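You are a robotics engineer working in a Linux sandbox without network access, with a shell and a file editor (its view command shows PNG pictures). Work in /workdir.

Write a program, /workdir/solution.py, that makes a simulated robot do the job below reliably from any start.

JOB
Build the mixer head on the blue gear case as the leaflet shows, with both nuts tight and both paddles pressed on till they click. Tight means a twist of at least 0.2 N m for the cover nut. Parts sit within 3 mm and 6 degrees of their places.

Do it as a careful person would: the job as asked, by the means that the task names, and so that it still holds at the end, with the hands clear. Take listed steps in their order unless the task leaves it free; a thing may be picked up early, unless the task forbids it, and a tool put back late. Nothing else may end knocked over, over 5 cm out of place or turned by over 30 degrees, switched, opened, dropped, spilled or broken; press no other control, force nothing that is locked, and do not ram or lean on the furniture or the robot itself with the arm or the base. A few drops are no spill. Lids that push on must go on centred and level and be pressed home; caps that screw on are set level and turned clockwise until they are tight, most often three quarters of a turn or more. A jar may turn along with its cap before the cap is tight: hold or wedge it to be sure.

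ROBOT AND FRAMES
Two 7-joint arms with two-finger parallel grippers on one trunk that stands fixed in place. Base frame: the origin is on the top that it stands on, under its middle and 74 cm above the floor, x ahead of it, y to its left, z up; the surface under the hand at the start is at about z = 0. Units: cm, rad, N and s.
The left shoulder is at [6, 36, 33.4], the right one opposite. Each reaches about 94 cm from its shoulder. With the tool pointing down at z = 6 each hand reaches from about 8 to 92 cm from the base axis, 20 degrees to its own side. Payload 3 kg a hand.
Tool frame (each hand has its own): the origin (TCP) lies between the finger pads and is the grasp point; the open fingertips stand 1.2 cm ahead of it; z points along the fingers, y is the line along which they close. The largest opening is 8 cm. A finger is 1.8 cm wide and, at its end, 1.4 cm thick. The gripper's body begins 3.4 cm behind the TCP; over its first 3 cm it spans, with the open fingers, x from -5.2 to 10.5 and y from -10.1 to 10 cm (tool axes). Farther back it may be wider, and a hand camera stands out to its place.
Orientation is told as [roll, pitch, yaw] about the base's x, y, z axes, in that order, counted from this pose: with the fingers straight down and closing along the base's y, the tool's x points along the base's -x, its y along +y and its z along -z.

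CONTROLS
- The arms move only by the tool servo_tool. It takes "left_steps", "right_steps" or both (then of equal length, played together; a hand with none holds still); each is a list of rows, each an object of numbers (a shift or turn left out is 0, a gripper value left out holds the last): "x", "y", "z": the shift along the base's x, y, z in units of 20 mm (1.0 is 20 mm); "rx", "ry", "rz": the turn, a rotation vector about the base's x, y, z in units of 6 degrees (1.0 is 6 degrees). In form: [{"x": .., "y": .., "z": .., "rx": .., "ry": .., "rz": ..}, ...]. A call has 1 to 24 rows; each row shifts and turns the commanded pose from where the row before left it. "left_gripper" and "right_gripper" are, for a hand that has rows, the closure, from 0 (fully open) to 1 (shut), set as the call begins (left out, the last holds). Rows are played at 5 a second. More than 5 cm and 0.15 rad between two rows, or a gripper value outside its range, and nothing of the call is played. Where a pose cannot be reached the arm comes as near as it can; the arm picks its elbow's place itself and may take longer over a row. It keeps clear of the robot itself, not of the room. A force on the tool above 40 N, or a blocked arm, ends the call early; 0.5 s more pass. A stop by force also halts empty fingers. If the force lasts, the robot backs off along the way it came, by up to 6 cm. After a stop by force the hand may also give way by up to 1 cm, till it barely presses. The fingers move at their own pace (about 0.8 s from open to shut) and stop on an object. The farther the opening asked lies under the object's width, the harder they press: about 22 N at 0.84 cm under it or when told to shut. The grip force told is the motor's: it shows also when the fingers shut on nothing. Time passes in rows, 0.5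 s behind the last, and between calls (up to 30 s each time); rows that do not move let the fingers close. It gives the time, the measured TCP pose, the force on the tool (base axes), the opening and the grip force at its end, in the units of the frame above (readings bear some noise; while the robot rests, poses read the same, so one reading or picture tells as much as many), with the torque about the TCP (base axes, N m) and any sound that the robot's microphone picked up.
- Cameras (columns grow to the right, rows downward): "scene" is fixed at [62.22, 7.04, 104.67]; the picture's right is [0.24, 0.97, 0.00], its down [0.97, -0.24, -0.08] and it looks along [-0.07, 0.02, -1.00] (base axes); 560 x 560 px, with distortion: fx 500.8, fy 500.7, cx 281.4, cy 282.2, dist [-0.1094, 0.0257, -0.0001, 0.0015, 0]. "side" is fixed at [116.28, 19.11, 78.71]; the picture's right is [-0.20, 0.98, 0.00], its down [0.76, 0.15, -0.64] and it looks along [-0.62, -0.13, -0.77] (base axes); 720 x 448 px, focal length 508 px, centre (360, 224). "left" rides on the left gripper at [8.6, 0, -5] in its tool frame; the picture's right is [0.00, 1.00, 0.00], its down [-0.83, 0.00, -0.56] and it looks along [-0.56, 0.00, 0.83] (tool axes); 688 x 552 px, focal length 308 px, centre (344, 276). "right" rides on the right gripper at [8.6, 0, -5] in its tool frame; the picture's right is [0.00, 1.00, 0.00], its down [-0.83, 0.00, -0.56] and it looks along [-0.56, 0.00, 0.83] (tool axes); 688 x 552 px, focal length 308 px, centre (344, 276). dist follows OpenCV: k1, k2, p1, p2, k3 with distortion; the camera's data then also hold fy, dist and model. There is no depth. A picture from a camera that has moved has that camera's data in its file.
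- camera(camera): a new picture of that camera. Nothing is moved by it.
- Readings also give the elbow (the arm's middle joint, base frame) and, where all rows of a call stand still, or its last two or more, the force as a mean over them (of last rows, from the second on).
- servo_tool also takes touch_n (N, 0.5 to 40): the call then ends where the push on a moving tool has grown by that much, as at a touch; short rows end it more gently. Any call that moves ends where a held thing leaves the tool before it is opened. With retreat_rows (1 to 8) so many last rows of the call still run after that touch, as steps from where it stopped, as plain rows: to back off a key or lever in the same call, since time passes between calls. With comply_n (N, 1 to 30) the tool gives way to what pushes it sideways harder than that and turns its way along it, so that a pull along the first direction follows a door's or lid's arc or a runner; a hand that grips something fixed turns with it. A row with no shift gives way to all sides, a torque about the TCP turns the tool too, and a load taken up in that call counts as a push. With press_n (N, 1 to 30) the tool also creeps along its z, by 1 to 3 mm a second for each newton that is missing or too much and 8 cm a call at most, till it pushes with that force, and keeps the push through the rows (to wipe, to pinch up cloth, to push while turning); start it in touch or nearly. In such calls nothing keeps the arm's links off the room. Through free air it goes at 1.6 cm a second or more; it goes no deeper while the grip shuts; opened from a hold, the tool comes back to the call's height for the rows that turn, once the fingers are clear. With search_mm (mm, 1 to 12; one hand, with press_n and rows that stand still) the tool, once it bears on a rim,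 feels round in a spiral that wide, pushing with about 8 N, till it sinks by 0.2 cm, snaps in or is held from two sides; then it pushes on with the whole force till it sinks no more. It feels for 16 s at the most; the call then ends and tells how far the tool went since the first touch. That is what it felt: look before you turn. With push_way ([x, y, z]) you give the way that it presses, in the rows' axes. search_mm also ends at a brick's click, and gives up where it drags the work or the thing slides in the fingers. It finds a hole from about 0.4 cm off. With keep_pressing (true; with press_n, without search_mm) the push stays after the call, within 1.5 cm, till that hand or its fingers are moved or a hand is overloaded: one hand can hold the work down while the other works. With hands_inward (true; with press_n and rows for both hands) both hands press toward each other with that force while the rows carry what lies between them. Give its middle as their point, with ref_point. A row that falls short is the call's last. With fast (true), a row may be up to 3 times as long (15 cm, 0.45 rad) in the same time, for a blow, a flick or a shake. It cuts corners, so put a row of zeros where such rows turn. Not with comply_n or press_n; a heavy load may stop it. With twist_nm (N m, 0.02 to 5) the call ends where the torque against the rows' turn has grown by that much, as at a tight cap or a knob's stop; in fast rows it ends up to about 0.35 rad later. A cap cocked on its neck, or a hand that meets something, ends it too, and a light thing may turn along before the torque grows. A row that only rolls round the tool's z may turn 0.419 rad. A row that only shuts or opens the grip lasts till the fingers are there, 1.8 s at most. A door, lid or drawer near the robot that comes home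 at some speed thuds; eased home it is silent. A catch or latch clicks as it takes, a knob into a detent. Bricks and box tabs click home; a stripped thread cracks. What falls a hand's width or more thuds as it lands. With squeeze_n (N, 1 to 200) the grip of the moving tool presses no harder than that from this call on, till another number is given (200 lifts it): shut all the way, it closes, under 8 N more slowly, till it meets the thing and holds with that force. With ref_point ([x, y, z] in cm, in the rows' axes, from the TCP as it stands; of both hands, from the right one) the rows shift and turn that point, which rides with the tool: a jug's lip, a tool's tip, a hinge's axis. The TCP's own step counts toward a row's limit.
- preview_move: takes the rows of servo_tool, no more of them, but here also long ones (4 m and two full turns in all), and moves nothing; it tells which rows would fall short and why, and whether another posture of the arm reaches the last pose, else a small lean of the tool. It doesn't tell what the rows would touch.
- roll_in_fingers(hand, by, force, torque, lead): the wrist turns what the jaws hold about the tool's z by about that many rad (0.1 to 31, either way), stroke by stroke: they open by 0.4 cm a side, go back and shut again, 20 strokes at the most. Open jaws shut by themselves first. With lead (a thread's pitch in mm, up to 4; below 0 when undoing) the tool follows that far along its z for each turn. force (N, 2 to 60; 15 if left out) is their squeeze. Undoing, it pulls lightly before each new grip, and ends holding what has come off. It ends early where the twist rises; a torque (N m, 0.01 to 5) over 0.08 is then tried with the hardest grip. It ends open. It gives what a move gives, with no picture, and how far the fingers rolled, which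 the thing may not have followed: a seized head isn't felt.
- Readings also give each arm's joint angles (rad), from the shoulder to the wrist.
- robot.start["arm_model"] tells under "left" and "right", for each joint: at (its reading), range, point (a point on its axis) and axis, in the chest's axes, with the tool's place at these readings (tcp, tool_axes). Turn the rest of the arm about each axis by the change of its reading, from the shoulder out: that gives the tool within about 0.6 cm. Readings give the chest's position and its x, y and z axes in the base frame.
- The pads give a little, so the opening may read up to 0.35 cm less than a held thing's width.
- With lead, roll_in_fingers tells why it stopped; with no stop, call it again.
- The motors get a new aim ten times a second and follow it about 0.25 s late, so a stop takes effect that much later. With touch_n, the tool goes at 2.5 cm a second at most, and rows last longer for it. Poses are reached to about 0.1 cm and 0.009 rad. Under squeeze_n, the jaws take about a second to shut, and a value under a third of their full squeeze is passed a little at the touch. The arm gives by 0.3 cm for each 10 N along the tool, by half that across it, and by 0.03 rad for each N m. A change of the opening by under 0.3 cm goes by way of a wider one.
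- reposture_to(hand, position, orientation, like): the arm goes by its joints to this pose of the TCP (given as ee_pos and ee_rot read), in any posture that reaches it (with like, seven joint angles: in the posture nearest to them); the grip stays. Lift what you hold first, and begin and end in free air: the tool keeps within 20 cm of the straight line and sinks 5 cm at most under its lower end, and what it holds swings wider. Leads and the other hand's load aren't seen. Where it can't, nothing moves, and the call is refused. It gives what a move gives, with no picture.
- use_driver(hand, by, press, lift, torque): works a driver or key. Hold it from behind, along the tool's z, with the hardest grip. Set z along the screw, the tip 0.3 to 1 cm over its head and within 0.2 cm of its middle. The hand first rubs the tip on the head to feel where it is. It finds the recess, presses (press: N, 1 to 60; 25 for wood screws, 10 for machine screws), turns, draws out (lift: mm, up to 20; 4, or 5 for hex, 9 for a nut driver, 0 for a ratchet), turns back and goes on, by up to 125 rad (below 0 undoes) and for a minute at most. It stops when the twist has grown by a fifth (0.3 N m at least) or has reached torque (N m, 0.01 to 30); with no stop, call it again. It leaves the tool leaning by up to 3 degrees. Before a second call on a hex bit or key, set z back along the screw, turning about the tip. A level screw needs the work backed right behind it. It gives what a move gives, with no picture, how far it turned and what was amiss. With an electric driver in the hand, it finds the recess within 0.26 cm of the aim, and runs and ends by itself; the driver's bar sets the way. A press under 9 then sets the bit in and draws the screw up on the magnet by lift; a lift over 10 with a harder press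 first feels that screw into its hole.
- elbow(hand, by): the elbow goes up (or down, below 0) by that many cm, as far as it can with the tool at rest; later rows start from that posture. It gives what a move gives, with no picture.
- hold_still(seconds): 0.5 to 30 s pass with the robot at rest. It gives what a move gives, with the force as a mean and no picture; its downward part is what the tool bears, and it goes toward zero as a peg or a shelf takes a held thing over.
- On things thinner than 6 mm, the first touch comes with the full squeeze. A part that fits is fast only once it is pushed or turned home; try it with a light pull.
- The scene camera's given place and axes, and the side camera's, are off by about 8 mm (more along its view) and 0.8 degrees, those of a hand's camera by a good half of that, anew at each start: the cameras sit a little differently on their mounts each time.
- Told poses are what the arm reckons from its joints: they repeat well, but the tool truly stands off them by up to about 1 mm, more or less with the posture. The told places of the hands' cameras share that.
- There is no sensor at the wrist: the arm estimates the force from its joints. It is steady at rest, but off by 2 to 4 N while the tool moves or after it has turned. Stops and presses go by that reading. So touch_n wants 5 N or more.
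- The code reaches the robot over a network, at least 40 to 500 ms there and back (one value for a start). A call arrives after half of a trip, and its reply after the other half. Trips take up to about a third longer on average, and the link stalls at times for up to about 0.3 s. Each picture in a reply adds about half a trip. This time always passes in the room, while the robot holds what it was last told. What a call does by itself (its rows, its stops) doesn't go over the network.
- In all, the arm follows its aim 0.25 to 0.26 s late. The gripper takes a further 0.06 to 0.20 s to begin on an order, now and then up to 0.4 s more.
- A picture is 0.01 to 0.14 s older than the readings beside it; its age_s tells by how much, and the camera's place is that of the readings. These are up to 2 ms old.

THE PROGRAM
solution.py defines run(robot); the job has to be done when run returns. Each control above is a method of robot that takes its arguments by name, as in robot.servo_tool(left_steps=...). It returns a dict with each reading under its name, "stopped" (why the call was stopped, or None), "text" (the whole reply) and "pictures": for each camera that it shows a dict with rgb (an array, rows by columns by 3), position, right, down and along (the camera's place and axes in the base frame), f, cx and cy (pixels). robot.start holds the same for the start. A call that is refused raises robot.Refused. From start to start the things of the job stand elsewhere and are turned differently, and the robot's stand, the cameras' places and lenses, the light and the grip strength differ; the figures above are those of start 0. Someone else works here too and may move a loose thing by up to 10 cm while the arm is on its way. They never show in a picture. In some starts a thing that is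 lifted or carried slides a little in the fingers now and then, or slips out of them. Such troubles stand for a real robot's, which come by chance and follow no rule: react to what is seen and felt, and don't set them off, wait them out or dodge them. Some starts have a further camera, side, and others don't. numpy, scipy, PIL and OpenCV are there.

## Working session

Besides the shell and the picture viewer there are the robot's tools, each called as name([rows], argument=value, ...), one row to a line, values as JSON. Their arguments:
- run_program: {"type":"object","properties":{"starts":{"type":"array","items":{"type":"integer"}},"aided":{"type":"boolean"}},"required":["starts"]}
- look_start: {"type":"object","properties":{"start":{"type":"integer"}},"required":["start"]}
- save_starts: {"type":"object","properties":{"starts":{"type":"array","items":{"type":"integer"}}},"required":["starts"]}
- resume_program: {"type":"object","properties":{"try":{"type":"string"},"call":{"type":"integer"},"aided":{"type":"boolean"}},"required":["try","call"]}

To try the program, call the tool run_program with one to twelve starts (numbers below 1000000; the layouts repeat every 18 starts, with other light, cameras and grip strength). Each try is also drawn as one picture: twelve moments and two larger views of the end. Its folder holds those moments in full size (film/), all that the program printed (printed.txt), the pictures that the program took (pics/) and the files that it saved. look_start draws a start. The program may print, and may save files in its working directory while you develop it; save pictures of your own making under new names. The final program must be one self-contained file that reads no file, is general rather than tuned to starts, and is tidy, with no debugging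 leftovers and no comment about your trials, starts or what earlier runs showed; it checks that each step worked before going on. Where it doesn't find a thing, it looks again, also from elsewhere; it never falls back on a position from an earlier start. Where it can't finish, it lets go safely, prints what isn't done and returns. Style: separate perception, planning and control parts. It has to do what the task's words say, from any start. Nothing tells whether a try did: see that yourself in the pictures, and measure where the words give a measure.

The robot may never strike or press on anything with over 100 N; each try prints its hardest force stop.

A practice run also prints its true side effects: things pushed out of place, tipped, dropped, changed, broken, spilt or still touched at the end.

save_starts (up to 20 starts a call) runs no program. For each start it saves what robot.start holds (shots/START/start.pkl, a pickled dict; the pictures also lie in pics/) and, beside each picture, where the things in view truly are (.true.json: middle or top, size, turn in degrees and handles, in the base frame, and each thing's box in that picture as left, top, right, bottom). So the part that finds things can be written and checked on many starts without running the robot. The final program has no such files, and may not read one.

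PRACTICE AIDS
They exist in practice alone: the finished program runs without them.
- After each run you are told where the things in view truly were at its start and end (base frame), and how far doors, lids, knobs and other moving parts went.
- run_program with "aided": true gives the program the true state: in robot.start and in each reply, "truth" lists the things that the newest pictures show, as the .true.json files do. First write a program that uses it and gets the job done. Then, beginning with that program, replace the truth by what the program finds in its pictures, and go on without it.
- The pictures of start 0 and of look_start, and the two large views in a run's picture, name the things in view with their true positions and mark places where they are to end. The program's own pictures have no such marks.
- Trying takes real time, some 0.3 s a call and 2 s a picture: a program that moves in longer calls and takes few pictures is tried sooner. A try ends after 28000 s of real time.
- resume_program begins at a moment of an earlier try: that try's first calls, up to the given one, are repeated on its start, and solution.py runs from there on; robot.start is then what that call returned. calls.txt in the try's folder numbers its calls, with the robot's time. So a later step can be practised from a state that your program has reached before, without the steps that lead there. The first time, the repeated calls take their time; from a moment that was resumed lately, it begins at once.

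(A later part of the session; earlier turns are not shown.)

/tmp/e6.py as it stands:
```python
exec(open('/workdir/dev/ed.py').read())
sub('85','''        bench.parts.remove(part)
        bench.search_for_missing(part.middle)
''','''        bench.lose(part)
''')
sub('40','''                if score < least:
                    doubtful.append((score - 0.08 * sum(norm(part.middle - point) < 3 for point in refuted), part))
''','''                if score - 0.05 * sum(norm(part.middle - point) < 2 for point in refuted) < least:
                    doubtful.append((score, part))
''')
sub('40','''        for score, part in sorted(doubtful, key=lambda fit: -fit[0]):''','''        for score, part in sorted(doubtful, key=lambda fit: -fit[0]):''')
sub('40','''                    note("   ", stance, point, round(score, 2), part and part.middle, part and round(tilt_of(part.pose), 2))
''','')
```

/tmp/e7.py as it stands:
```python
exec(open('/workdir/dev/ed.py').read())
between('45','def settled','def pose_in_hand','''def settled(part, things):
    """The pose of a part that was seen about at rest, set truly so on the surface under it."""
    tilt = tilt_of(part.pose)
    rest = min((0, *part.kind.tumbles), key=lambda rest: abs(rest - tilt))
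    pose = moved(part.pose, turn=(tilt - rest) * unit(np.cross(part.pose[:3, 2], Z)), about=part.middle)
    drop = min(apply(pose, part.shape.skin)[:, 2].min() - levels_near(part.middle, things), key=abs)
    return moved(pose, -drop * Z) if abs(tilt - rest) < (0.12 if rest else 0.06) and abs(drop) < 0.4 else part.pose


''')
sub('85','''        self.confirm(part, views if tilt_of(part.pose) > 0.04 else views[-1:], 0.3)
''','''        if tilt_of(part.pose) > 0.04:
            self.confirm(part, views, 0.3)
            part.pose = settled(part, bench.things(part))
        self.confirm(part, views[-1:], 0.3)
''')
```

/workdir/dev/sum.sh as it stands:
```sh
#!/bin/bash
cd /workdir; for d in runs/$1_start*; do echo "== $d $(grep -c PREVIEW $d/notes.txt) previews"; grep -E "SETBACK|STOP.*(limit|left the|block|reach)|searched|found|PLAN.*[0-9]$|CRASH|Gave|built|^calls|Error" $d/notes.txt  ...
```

```bash
cd /workdir; for r in runs/006_start0 runs/007_start0 runs/012* runs/014* runs/015* runs/016* runs/017*; do echo "== $r"; grep -E "RES|twist|torque" $r/printed.txt | head -40 | sed 's/; the commanded.*//' | cut -c1-170; done
```

```text
== runs/006_start0
232 turn [58.96, 2.26, 8.44] [-0.009, 0.003, -1.674] F [-2.4, -0.4, -9.3] 0.32 w 2.24 21.8 stopped in row 11 (left hand): the torque grew by the amount asked
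== runs/007_start0
359 twist [58.84, 2.25, 7.04] [0.0, -0.002, 0.749] F [1.8, -1.9, 1.6] -0.12 w 2.28 22.0 stops so far: 2, the hardest at 40 N stopped in row 3 (left hand): the torque grew
371 roll [58.87, 2.28, 7.04] [0.0, -0.002, 0.747] F [2.1, -1.1, 2.0] -0.08 w 3.59 0.1 stops so far: 2, the hardest at 40 N fingers rolled: 0.017 strokes: 2 stopped: the t
stopped: the twist at the wrist rose to the torque asked for
== runs/012_start9
== runs/014_start9
RES   undone -109.0
RES rate 0.1 -119.0 [1.1 3.6 0.2] 0.09 2.26 [51.06 -2.53  7.67]
RES   undone -92.0
RES rate 0.4 -120.0 [ 1.1  2.8 -1.1] 0.01 2.28 [51.07 -2.58  7.7 ]
RES   undone -114.0
RES rate 0.44 -120.0 [ 4.   3.9 -0.6] 0.06 2.28 [51.1  -2.53  7.69]
RES   undone -102.0
RES closing -120.0 [ 3.2  1.5 -1.5] 0.04 2.28 [51.07 -2.58  7.7 ]
RES   undone -114.0
RES x offset 0.6 -116.0 [-5.4  4.6 -1.1] -0.01 0.0 [48.99 -2.2   7.65]
RES   undone -87.0
RES x offset -0.6 -120.0 [ 9.6 -4.5 -3. ] 0.21 2.22 [51.83 -2.93  7.77]
RES   undone -118.0
RES x offset 1.05 -118.0 [-2.   4.1 -1.2] -0.04 0.0 [49.3  -3.48  7.81]
RES   undone -109.0
RES x offset -1.05 -120.0 [13.1 -3.8 -3.6] 0.03 1.82 [52.26 -3.23  7.65]
RES   undone -111.0
RES y offset 0.7 -119.0 [-7.2 11.3  4.8] 0.65 2.2 [50.21 -1.85  7.74]
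RES   undone -121.0
RES plain -121.0 [-5.4 14.9 -1.4] 0.15 2.26 [51.04 -2.39  7.48]
RES pressed -121.0 [-1.4  2.5 14.4] -0.06 1.32 [51.23 -2.93  8.84]
RES top 1.3 15 -121.0 [-1.6 -4.   2.2] 0.05 1.26 [50.96 -3.17  8.87]
RES pressed -121.0 [-5.7  6.  22.2] -0.03 1.44 [51.07 -2.66  8.84]
RES top 1.3 22 -122.0 [-12.1  -3.5  23.2] 0.25 1.24 [50.76 -2.95  8.83]
RES pressed -122.0 [-5.7  4.3 29.7] -0.23 1.48 [51.19 -2.68  8.83]
RES top 1.3 30 -122.0 [ 1.1 -1.8  3.4] -0.25 1.76 [51.21 -2.82  8.9 ]
RES pressed -122.0 [-9.3  6.7 29.5] 0.02 1.76 [50.99 -2.62  8.79]
RES top 1.8 30 -122.0 [ 1.2 -3.6 -0.5] -0.07 1.76 [50.7  -2.99  8.82]
RES pressed -122.0 [-11.3   6.6  28.5] 0.13 0.0 [51.02 -2.64  8.85]
RES top 0.0 30 -122.0 [-1.5  1.5  8.3] -0.02 0.0 [51.03 -2.66  8.84]
RES -122.0                                                                                                                                                                
== runs/015_start9
RES grip -115.0 [-7.49 -3.18  2.36] 0.06 2.24 20.0 [-0.02 -0.01 -0.01] [-0.01  0.01  0.  ]
RES side False [-6.23 -8.38  5.55] -0.07 2.24 19.6 [-0.02  0.   -0.01] [-0.01  0.16  0.  ]
RES side False [ -4.9  -10.69   4.38] 0.02 2.24 19.7 [-0.02  0.   -0.01] [-0.01  0.31  0.  ]
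RES side False [ -3.54 -14.4    4.37] -0.12 2.24 20.2 [-0.02  0.   -0.01] [-0.01  0.46  0.  ]
RES side False [ -2.3  -19.04   4.83] -0.11 2.24 19.6 [-0.03  0.01 -0.01] [-0.01  0.61  0.  ]
== runs/016_start9
RES grip -115.0 [-7.81 -1.97  2.63] -0.06 2.24 20.5 [-0.   -0.01  0.02] [-0. -0.  0.]
RES side False [-5.57 -7.89  5.48] -0.06 2.24 20.6 [-0.   -0.01  0.02] [0.   0.15 0.  ]
RES side False [-4.86 -9.24  4.4 ] -0.04 2.24 20.1 [0.   0.   0.02] [0.  0.3 0. ]
RES side False [ -3.53 -12.89   4.25] -0.13 2.24 19.9 [-0.01  0.    0.02] [0.   0.45 0.  ]
RES side False [ -2.21 -17.36   4.97] -0.11 2.24 19.8 [-0.01  0.    0.02] [0.  0.6 0. ]
RES side False [ -1.51 -20.51   5.16] -0.12 2.24 20.1 [-0.01  0.01  0.02] [0.   0.75 0.  ]
RES side False [ -0.2  -25.78   5.86] -0.13 2.26 19.8 [-0.01  0.01  0.02] [0.  0.9 0. ]
RES side False [ -0.08 -29.64   6.71] -0.14 2.26 20.1 [-0.01  0.02  0.02] [0.   1.05 0.  ]
RES side -115.0 [  1.29 -33.61   8.58] -0.16 2.26 19.9 [-0.02  0.02  0.01] [0.  1.2 0. ]
RES beside -115.0 [-6.98 -0.96  3.  ] 0.04 8.0 0.0 [0.19 2.62 0.  ] [0.2  2.61 0.  ]
RES push False [-7.95 -0.06  3.92] -0.1 8.0 0.0 [0.18 2.69 0.  ] [0.2  2.76 0.  ]
RES push False [-6.24 -2.92  4.55] -0.08 8.0 0.1 [0.18 2.82 0.01] [0.2  2.91 0.  ]
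RES push False [-7.11 -7.95  5.44] -0.13 8.0 0.0 [0.18 2.83 0.01] [0.2  3.05 0.  ]
RES push False [ -6.35 -10.55   4.87] -0.15 8.0 0.4 [0.18 2.84 0.01] [0.2 3.2 0. ]
RES push False [ -5.12 -16.55   7.51] -0.22 8.0 0.0 [0.17 2.86 0.02] [0.2  3.35 0.  ]
RES push False [ -4.95 -19.94   8.22] -0.29 8.0 0.8 [0.17 2.86 0.02] [0.2 3.5 0. ]
RES push False [ -2.57 -26.07  10.17] -0.33 8.0 0.1 [0.17 2.87 0.02] [0.2  3.65 0.  ]
RES swipe -115.0 [ -5.09 -25.28   9.85] -0.21 8.0 0.2 [0.18 2.87 0.02] [0.3  3.65 0.  ]
RES swipe -115.0 [ -6.13 -24.94   8.53] -0.16 8.0 0.6 [0.19 2.87 0.03] [0.4  3.65 0.  ]
RES swipe -115.0 [ -9.23 -23.24   8.09] -0.04 8.0 0.1 [0.21 2.87 0.03] [0.5  3.65 0.  ]
RES swipe -115.0 [-13.13 -22.14   7.44] 0.05 8.0 0.9 [0.23 2.86 0.03] [0.6  3.65 0.  ]
RES swipe -115.0 [-15.45 -20.95   6.81] 0.11 8.0 0.4 [0.26 2.86 0.04] [0.7  3.65 0.  ]
RES swipe -115.0 [-14.98 -20.83   6.96] 0.13 8.0 0.2 [0.26 2.86 0.04] [0.8  3.65 0.  ]
RES swipe -115.0 [-17.07 -19.09   6.68] 0.23 8.0 0.4 [0.28 2.86 0.04] [0.9  3.65 0.  ]
RES swipe -116.0 [-17.06 -18.48   5.67] 0.25 8.0 0.1 [0.36 2.85 0.01] [1.   3.65 0.  ]
RES swipe -116.0 [-16.18 -19.34   6.27] 0.21 8.0 0.7 [0.46 2.85 0.01] [1.1  3.65 0.  ]
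RES swipe -116.0 [-17.2  -19.49   6.1 ] 0.2 8.0 0.1 [ 0.55  2.85 -0.03] [1.2  3.65 0.  ]
RES swipe -117.0 [-16.99 -20.28   7.05] 0.13 8.0 0.1 [ 0.64  2.84 -0.03] [1.3  3.65 0.  ]
RES swipe -117.0 [-18.38 -20.37   5.22] 0.17 8.0 0.1 [ 0.72  2.85 -0.05] [1.4  3.65 0.  ]
RES swipe -117.0 [-16.69 -18.43   4.23] 0.08 8.0 0.4 [ 0.91  2.84 -0.04] [1.5  3.65 0.  ]
RES swipe -117.0 [-11.6  -18.06   5.71] -0.11 8.0 0.2 [ 1.34  2.94 -0.11] [1.6  3.65 0.  ]
RES -117.0                                                                                                                                                                
== runs/017_start9
RES   undone -89.0
RES cocked False [ 0.5  4.7 -3.7] -0.11 2.3 19.8 [-0.05  0.05  0.03] [-0.03  0.03 -0.  ]
RES cocked 0.08 -116.0 [-1.7  6.8 -3.1] 0.09 2.28 19.9 [-0.01  0.13 -0.02] [ 0.01  0.05 -0.  ]
RES   undone -86.0
RES cocked False [ 2.7  5.6 -3.5] -0.21 2.38 20.1 [-0.12  0.08 -0.02] [-0.09  0.08 -0.01]
RES cocked 0.2 -114.0 [ 0.4  5.6 -0.3] 0.01 2.36 20.0 [-0.03  0.22 -0.04] [ 0.02  0.12 -0.01]
RES   undone -85.0
RES pressed False [-2.9  8.3  8.1] -0.07 1.34 0.0 [0.   0.05 1.08] [0.  0.  0.6]
RES top 1.3 0.5 -111.0 [-5.8  4.7 10.1] -0.17 1.32 0.1 [-0.05 -0.11  1.09] [0.  0.  0.6]
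RES   undone -77.0
RES pressed False [-4.1  8.3  8.5] -0.04 1.96 0.0 [ 0.   -0.01  1.1 ] [0.  0.  0.6]
RES top 1.9 0.5 -108.0 [-4.9  5.  10.5] 0.12 1.94 0.0 [-0.08 -0.16  1.09] [0.  0.  0.6]
RES   undone -73.0
RES pressed False [-3.   8.2  6. ] -0.19 0.42 0.1 [-0.02  0.01  1.11] [0.  0.  0.6]
RES top 0.5 0.5 -108.0 [1.4 1.9 4.9] -0.08 0.44 0.2 [ 0.1  -0.15  1.08] [0.  0.  0.6]
RES   undone -73.0
RES pressed False [-1.4  9.1 10.4] -0.04 1.26 0.0 [ 0.09 -0.04  1.09] [0.   0.   0.35]
RES top 1.3 0.75 -110.0 [-5.4  4.7 12.1] 0.03 1.26 0.0 [-0.08 -0.2   1.07] [0.   0.   0.35]
RES   undone -75.0
RES pressed False [-1.  11.8 11. ] -0.13 1.88 0.0 [0.08 0.02 1.09] [0.   0.   0.35]
RES top 1.9 0.75 -110.0 [-6.6  7.4 13.9] 0.0 1.98 1.0 [-0.1  -0.15  1.07] [0.   0.   0.35]
RES   undone -75.0
RES pressed False [-6.7 12.7 16.5] -0.01 1.28 0.0 [ 0.03 -0.02  1.11] [0.   0.   0.15]
RES top 1.3 0.95 -114.0 [-10.4   5.5  19.3] 0.18 1.34 0.0 [-0.07 -0.22  1.08] [0.   0.   0.15]
RES   undone -79.0
RES pressed False [-7.8 14.8 18.9] -0.09 1.9 0.0 [-0.03  0.    1.07] [0.   0.   0.15]
RES top 1.9 0.95 -111.0 [-7.5  6.  18.5] -0.01 1.96 0.4 [-0.1  -0.17  1.09] [0.   0.   0.15]
RES   undone -76.0
RES -76.0                                                                                                                                                                 
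```

```bash
cd /workdir; cat dev/e6.py dev/e7.py; cat dev/hook.py dev/resume.py dev/mkresume.py; python3 dev/n1.py 032_start105 033_start110 032_start104 033_start111
```

```text
def run(robot):
    b=B(robot)
    g=C@upright(0,4.4,5.84)
    try:
        b.rel([0,0,-.1]); n=0
        for i in range(12):
            a=4.8
            o=b.rel([0,0,-.125*a/TURN],w=[0,0,-a],turn=.3,tag='turn'); b.truth('cover nut',g[:3,3]); m=o['left_moment'][2]; print(o['left_joint angles'])
            if i>5: b.rel(tag='still')
            o=b.rel(grip=2.8,hold=1,tag='open')
            if m-o['left_moment'][2]>.15: n+=1
            if n==2: break
            o=b.rel(w=[0,0,a],turn=.41); b.rel(grip=0,tag='grip'); print(o['left_joint angles'])
        b.rel(w=[0,0,3],turn=.41); b.rel(w=[0,0,-.2],turn=.05,tag='free'); b.rel(grip=0,tag='grip')
        for k in range(5): b.rel(w=[0,0,-.03],turn=.01,tag='more')
        b.truth('cover nut',g[:3,3])
        b.rel(grip=2.8,hold=1,tag='open');b.rel(w=[0,0,-.1],turn=.02,tag='free');b.rel(grip=0,tag='grip')
        b.rel(w=[0,0,-.4],turn=.02,twist_nm=.28,tag='twist');b.rel(grip=2.8,hold=1,tag='open')
        o=b.call('roll_in_fingers','roll',hand='left',by=1.,force=20,torque=.3,lead=1.25); b.truth('cover nut',g[:3,3]); print(o['text'][-400:])
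        o=b.call('roll_in_fingers','roll',hand='left',by=1.,force=60,torque=.8,lead=1.25); b.truth('cover nut',g[:3,3]); print(o['text'][-400:])
        b.rel([0,0,5]); b.view('after')
    finally: pickle.dump(b.D,open('data.pkl','wb')); print(' '*2500)

def run(robot):
    b=Bench(robot); views=b.get_to_know(); b.use(None)
    SAVE.update(mounts={**b.mounts,**{a.name:a.mount for a in b.arms}},case=b.case.pose,leaflet=b.leaflet.pose)
    print(b.case.pose[:3,3],round(yaw_of(b.case.pose),3),b.leaflet.pose[:2,3],[a.mount[:3,3] for a in b.arms])


# ---- development hook
import pickle, time, traceback, resource
np.set_printoptions(suppress=True, precision=2, linewidth=200)
LOG = []
OUT = open('log.seq', 'wb')
_call = Link.call
def state_of(b):
    return dict(case=b.case and b.case.pose.copy(), parts=[(p.kind.name, p.pose.copy(), p.fitted) for p in b.parts],
                loads={a.name: a.load and (a.load.kind.name, a.load.pose.copy()) for a in b.arms},
                aims={a.name: a.aim for a in b.arms}, mounts={a.name: a.mount for a in b.able},
                shifts={a.name: a.camera_shift for a in b.arms}, leaflet=b.leaflet and b.leaflet.pose)
def _logged(self, control, **k):
    t = time.time()
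    o = _call(self, control, **k)
    r = {a: b for a, b in self.readings.items() if a not in ('pictures', 'arm_model', 'truth')}
    pics = {c: {**p, 'rgb': cv2.imencode('.png', p['rgb'])[1]} for c, p in (o.get('pictures') or {}).items()}
    LOG.append((r['clock'], time.time() - t))
    pickle.dump(dict(control=control, args=k, readings=r, pictures=pics, truth=o.get('truth'),
                     where=[f.name for f in traceback.extract_stack()[-12:-1]], state=state_of(BENCH[0]) if BENCH else None), OUT)
    OUT.flush()
    if control == 'preview_move' and 'every row' not in o['text']: print('   #%d PREVIEW' % len(LOG), o['text'][18:100])
    lines = [l[:150] for l in o['text'].split('\n') if 'heard' in l or 'out of reach' in l or 'leant' in l]
    stop = o.get('stopped') or ''
    if stop and 'as much as was asked' not in stop and 'amount asked' not in stop or lines:
        print('   #%d' % len(LOG), 'STOP', stop[:110], lines)
    return o
Link.call = _logged
_run = run
def run(robot):
    t = time.time()
    pickle.dump(dict(robot.start), OUT)
    try: _run(robot)
    except Exception: print('CRASH', traceback.format_exc()[-1500:])
    print('calls', len(LOG), 'clock', LOG[-1][0], 'real %.0f' % (time.time() - t), 'in calls %.0f' % sum(l[1] for l in LOG), 'cpu %.0f' % time.process_time(), 'MB', resource.getrusage(0).ru_maxrss // 1000)
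BENCH = []
def note(*a):
    if isinstance(a[0], Bench): BENCH.append(a[0]); return
    print('#%d %.0fs' % (len(LOG), LOG[-1][0]), *a, flush=True)
import builtins
PRINTED = open('notes.txt', 'w')
def print(*a, **k):
    builtins.print(*a, file=PRINTED, flush=True)
    if not str(a[0]).lstrip().startswith('#'): builtins.print(*a)


# ---- resume with a saved bench state; stops after STEPS_ON more parts
STEPS_ON = 2
def _known(self):
    import pickle
    here = np.r_[self.arms[0].pose[:3, 3], self.arms[1].pose[:3, 3]]
    s = min(pickle.load(open('/workdir/dev/resume.pkl', 'rb')), key=lambda e: norm(e[0] - here))[1]
    KN = {k.name: k for k in (*STEPS, PADDLE_HOLDER)}
    self.case = Thing(PLATED_CASE, s['case']); self.leaflet = Thing(LEAFLET, s['leaflet'], 1.5)
    self.parts = [Part(KN[n].shape, p, kind=KN[n], fitted=f) for n, p, f in s['parts']]
    for a in self.arms:
        a.mount = s['mounts'].get(a.name); a.camera_shift = s['shifts'][a.name]
        if s['loads'][a.name]:
            n, p = s['loads'][a.name]; a.load = Part(KN[n].shape, p, kind=KN[n]); a.load.grip = min(KN[n].grips, key=lambda g: abs(g.width - a.opening))
    self.working = max(self.arms, key=lambda a: norm((self.waiting_place(a) - a.place)[:3]))
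Bench.get_to_know = _known
_fill = Assembler.fill
DONE = []
def _fill2(self, kind, place):
    seat = self.bench.case.pose @ place
    if any(p.fitted and p.kind is kind and norm((p.pose - seat)[:3, 3]) < 0.5 for p in self.bench.parts): return
    if len(DONE) >= STEPS_ON: raise Setback('enough')
    _fill(self, kind, place); DONE.append(kind)
Assembler.fill = _fill2
exec(open('/workdir/dev/lib.py').read())
# mkresume.py RUN call ... : saves bench states for dev/resume.py
S=[]
for run,n in zip(sys.argv[1::2],map(int,sys.argv[2::2])):
    L=loadlog(run); e=L['log'][n-1]; s=L['log'][n]['state']; S.append((np.r_[e['readings']['left_ee_pos'],e['readings']['right_ee_pos']],s))
    print(run,n,e['control'],e['where'][-5:],[(p[0],p[1][:3,3].round(1),round(tilt_of(p[1]),2)) for p in s['parts'] if tilt_of(p[1])>.1],len(s['parts']),s['loads'])
pickle.dump(S,open('/workdir/dev/resume.pkl','wb'))
== 032_start105
#619 g23 284>283 281>280 281>281 281>280 281>281 281>281 281>280 135>209 T135(0.28)>1 T135(0.23)>1 T135(0.20)>1 T135(0.30)>1 T57(-0.06*)>0 total 2179.0
#728 g23 276>272 281>281 281>281 281>280 281>280 281>281 281>281 135>216 135>1 T135(0.23)>1 T135(0.35)>1 T135(0.20)>1 T135(0.48)>1 T57(-0.10*)>0 total 2177.0
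== 033_start110
#375 g25 271>275 281>280 281>278 281>280 281>283 281>276 281>283 135>222 135>1 T135(-0.48)>1 T135(-0.39)>1 T135(-0.40)>1 T135(-0.41)>1 T57(0.00*)>0 total 2182.0
#469 g24 278>283 281>281 281>280 281>280 281>282 281>279 135>282 135>210 135>1 T135(-0.24)>1 T135(-0.40)>0 T135(-0.44)>1 T135(-0.23)>1 T54(-0.14*)>1 total 2182.0
== 032_start104
#363 g26 281>281 281>281 281>281 281>281 281>281 281>281 135>281 135>209 135>2 T135(0.31)>1 T135(0.23)>1 T135(0.33)>1 T57(0.06*)>1 total 2182.0
#452 g26 278>286 280>280 281>282 281>281 281>282 281>281 281>281 135>209 135>2 T135(-0.33)>1 T135(-0.31)>1 T135(-0.37)>1 T57(0.02*)>0 total 2187.0
== 033_start111
#527 g41 272>274 281>281 281>281 281>281 281>280 281>282 135>280 135>224 135>2 T135(-0.04)>1 T57(-0.21*)>0 total 2186.0
#600 g41 272>270 281>280 281>281 281>281 281>282 281>280 281>280 135>225 135>1 T135(-0.18)>2 T57(-0.20*)>0 total 2182.0
```

```bash
cd /workdir; md5sum solution.py runs/038_start208/solution.py runs/039_start223/solution.py; grep -nE "^(import|from) |open\(|print\(|truth|pickle|note\(" solution.py; echo; grep -n "#" solution.py | grep -v "=====" | cut -c1-150; echo; cat runs/03[89]*/printed.txt | sed 's/(stopped in row [0-9]* ([a-z]* hand)//; s/the \(left\|right\) arm/an arm/' | sort | uniq -c | sort -rn | cut -c1-130; grep -l "left the tool" runs/03[89]*/printed.txt; grep -l "slid in" runs/03[89]*/printed.txt
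```

```text
7b7ec95ee5eb684bb246f680f0fa7f5c  solution.py
7b7ec95ee5eb684bb246f680f0fa7f5c  runs/038_start208/solution.py
7b7ec95ee5eb684bb246f680f0fa7f5c  runs/039_start223/solution.py
6:import itertools
7:from contextlib import suppress
8:from dataclasses import dataclass, replace
9:from functools import cached_property, lru_cache
11:import cv2
12:import numpy as np
13:from scipy.optimize import least_squares
14:from scipy.spatial import cKDTree
15:from scipy.spatial.transform import Rotation
2330:                print(f"Setback: {setback}.")
2357:        print("The mixer head is built.")
2359:        print(f"Gave up: {setback}. Not fitted: {', '.join(kind.name for kind, _ in to_do)}.")

19:# Geometry
282:# Models of the parts and the robot. A part's origin is the middle of its foot; fitted, it has its z axis pointing up.
406:    tip: float = None               # height of the fingertips over the part's foot; without it, the middle is gripped
407:    spins: tuple = ()               # turns of the closing line from the part's y axis; any, if none is listed
409:    askew: float = 0.0              # the opening needed on top, if the part first has to turn flat between the fingers
421:    hues: tuple                     # how much red and blue outweigh green, against the table's grey
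422:    lightness: tuple = (-3, 3)      # its range, as a logarithm against the table's
423:    period: float = 0.0             # the turn after which it looks the same again; 0 if it is round
424:    tumbles: tuple = ()             # tilts at which it can come to rest, other than upright
425:    teeter: float = 0.1             # the tilt from which it surely tips back onto its foot
428:    short: float = 0.0              # how far above its seat the hand can bring it straight down
429:    entry: float = 0.0              # how far above its seat it first meets what it goes on
490:# Perception
1075:# Planning
1092:        self.limits[0, 5] = -0.1      # farther past the straight wrist, the arm may flip over
1170:LOAD_BERTH = 0.95       # room for a carried part to slide in
1323:PLAY = 1.2              # how much wider than the part the fingers open to take it
1324:RELEASE_PLAY = 0.6      # and to let it go
1325:TIP_HEIGHT = 0.17       # the least height of the fingertips over the table
1326:NUT_SWING = 2.45        # how far the tool swings to either side to turn a nut
1541:# Control
1658:        except Setback:     # a finger that still touched something ends the move as it comes off
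1723:# The job
1897:    LOOKOUT = 10.5      # a height of the tool at which the fingers pass over any loose part
2193:    HOME = 0.12         # a part is taken to be down when it seems to be no farther than this over its seat
2194:    NEARLY = 0.25       # and when it goes no farther, this will do

     16 The mixer head is built.
      6 Setback: an arm didn't get through : the held thing left the tool; the commanded pose is now the measured one).
      4 Setback: the bronze bush isn't where it was.
      2 Setback: the cover nut has slid in the fingers.
      1 Setback: the sealing ring isn't where it was.
      1 Setback: the planet gear isn't where it was.
      1 Setback: the mixing paddle has slid in the fingers.
      1 Setback: the cover nut isn't where it was.
runs/038_start211/printed.txt
runs/039_start217/printed.txt
runs/039_start220/printed.txt
runs/039_start221/printed.txt
runs/039_start220/printed.txt
runs/039_start222/printed.txt
```

View /workdir/runs/039_start220/film.png

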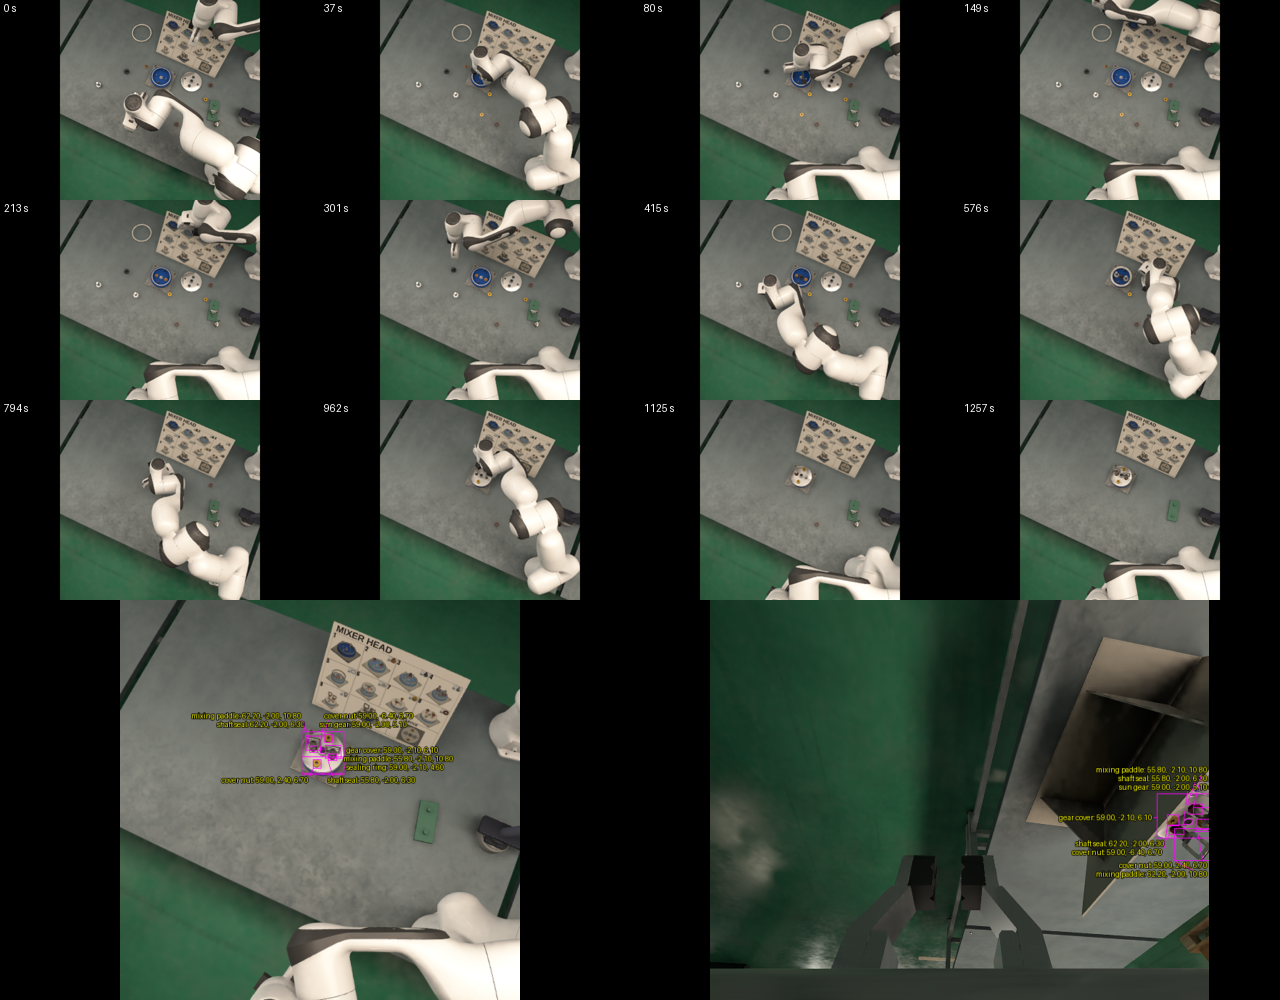

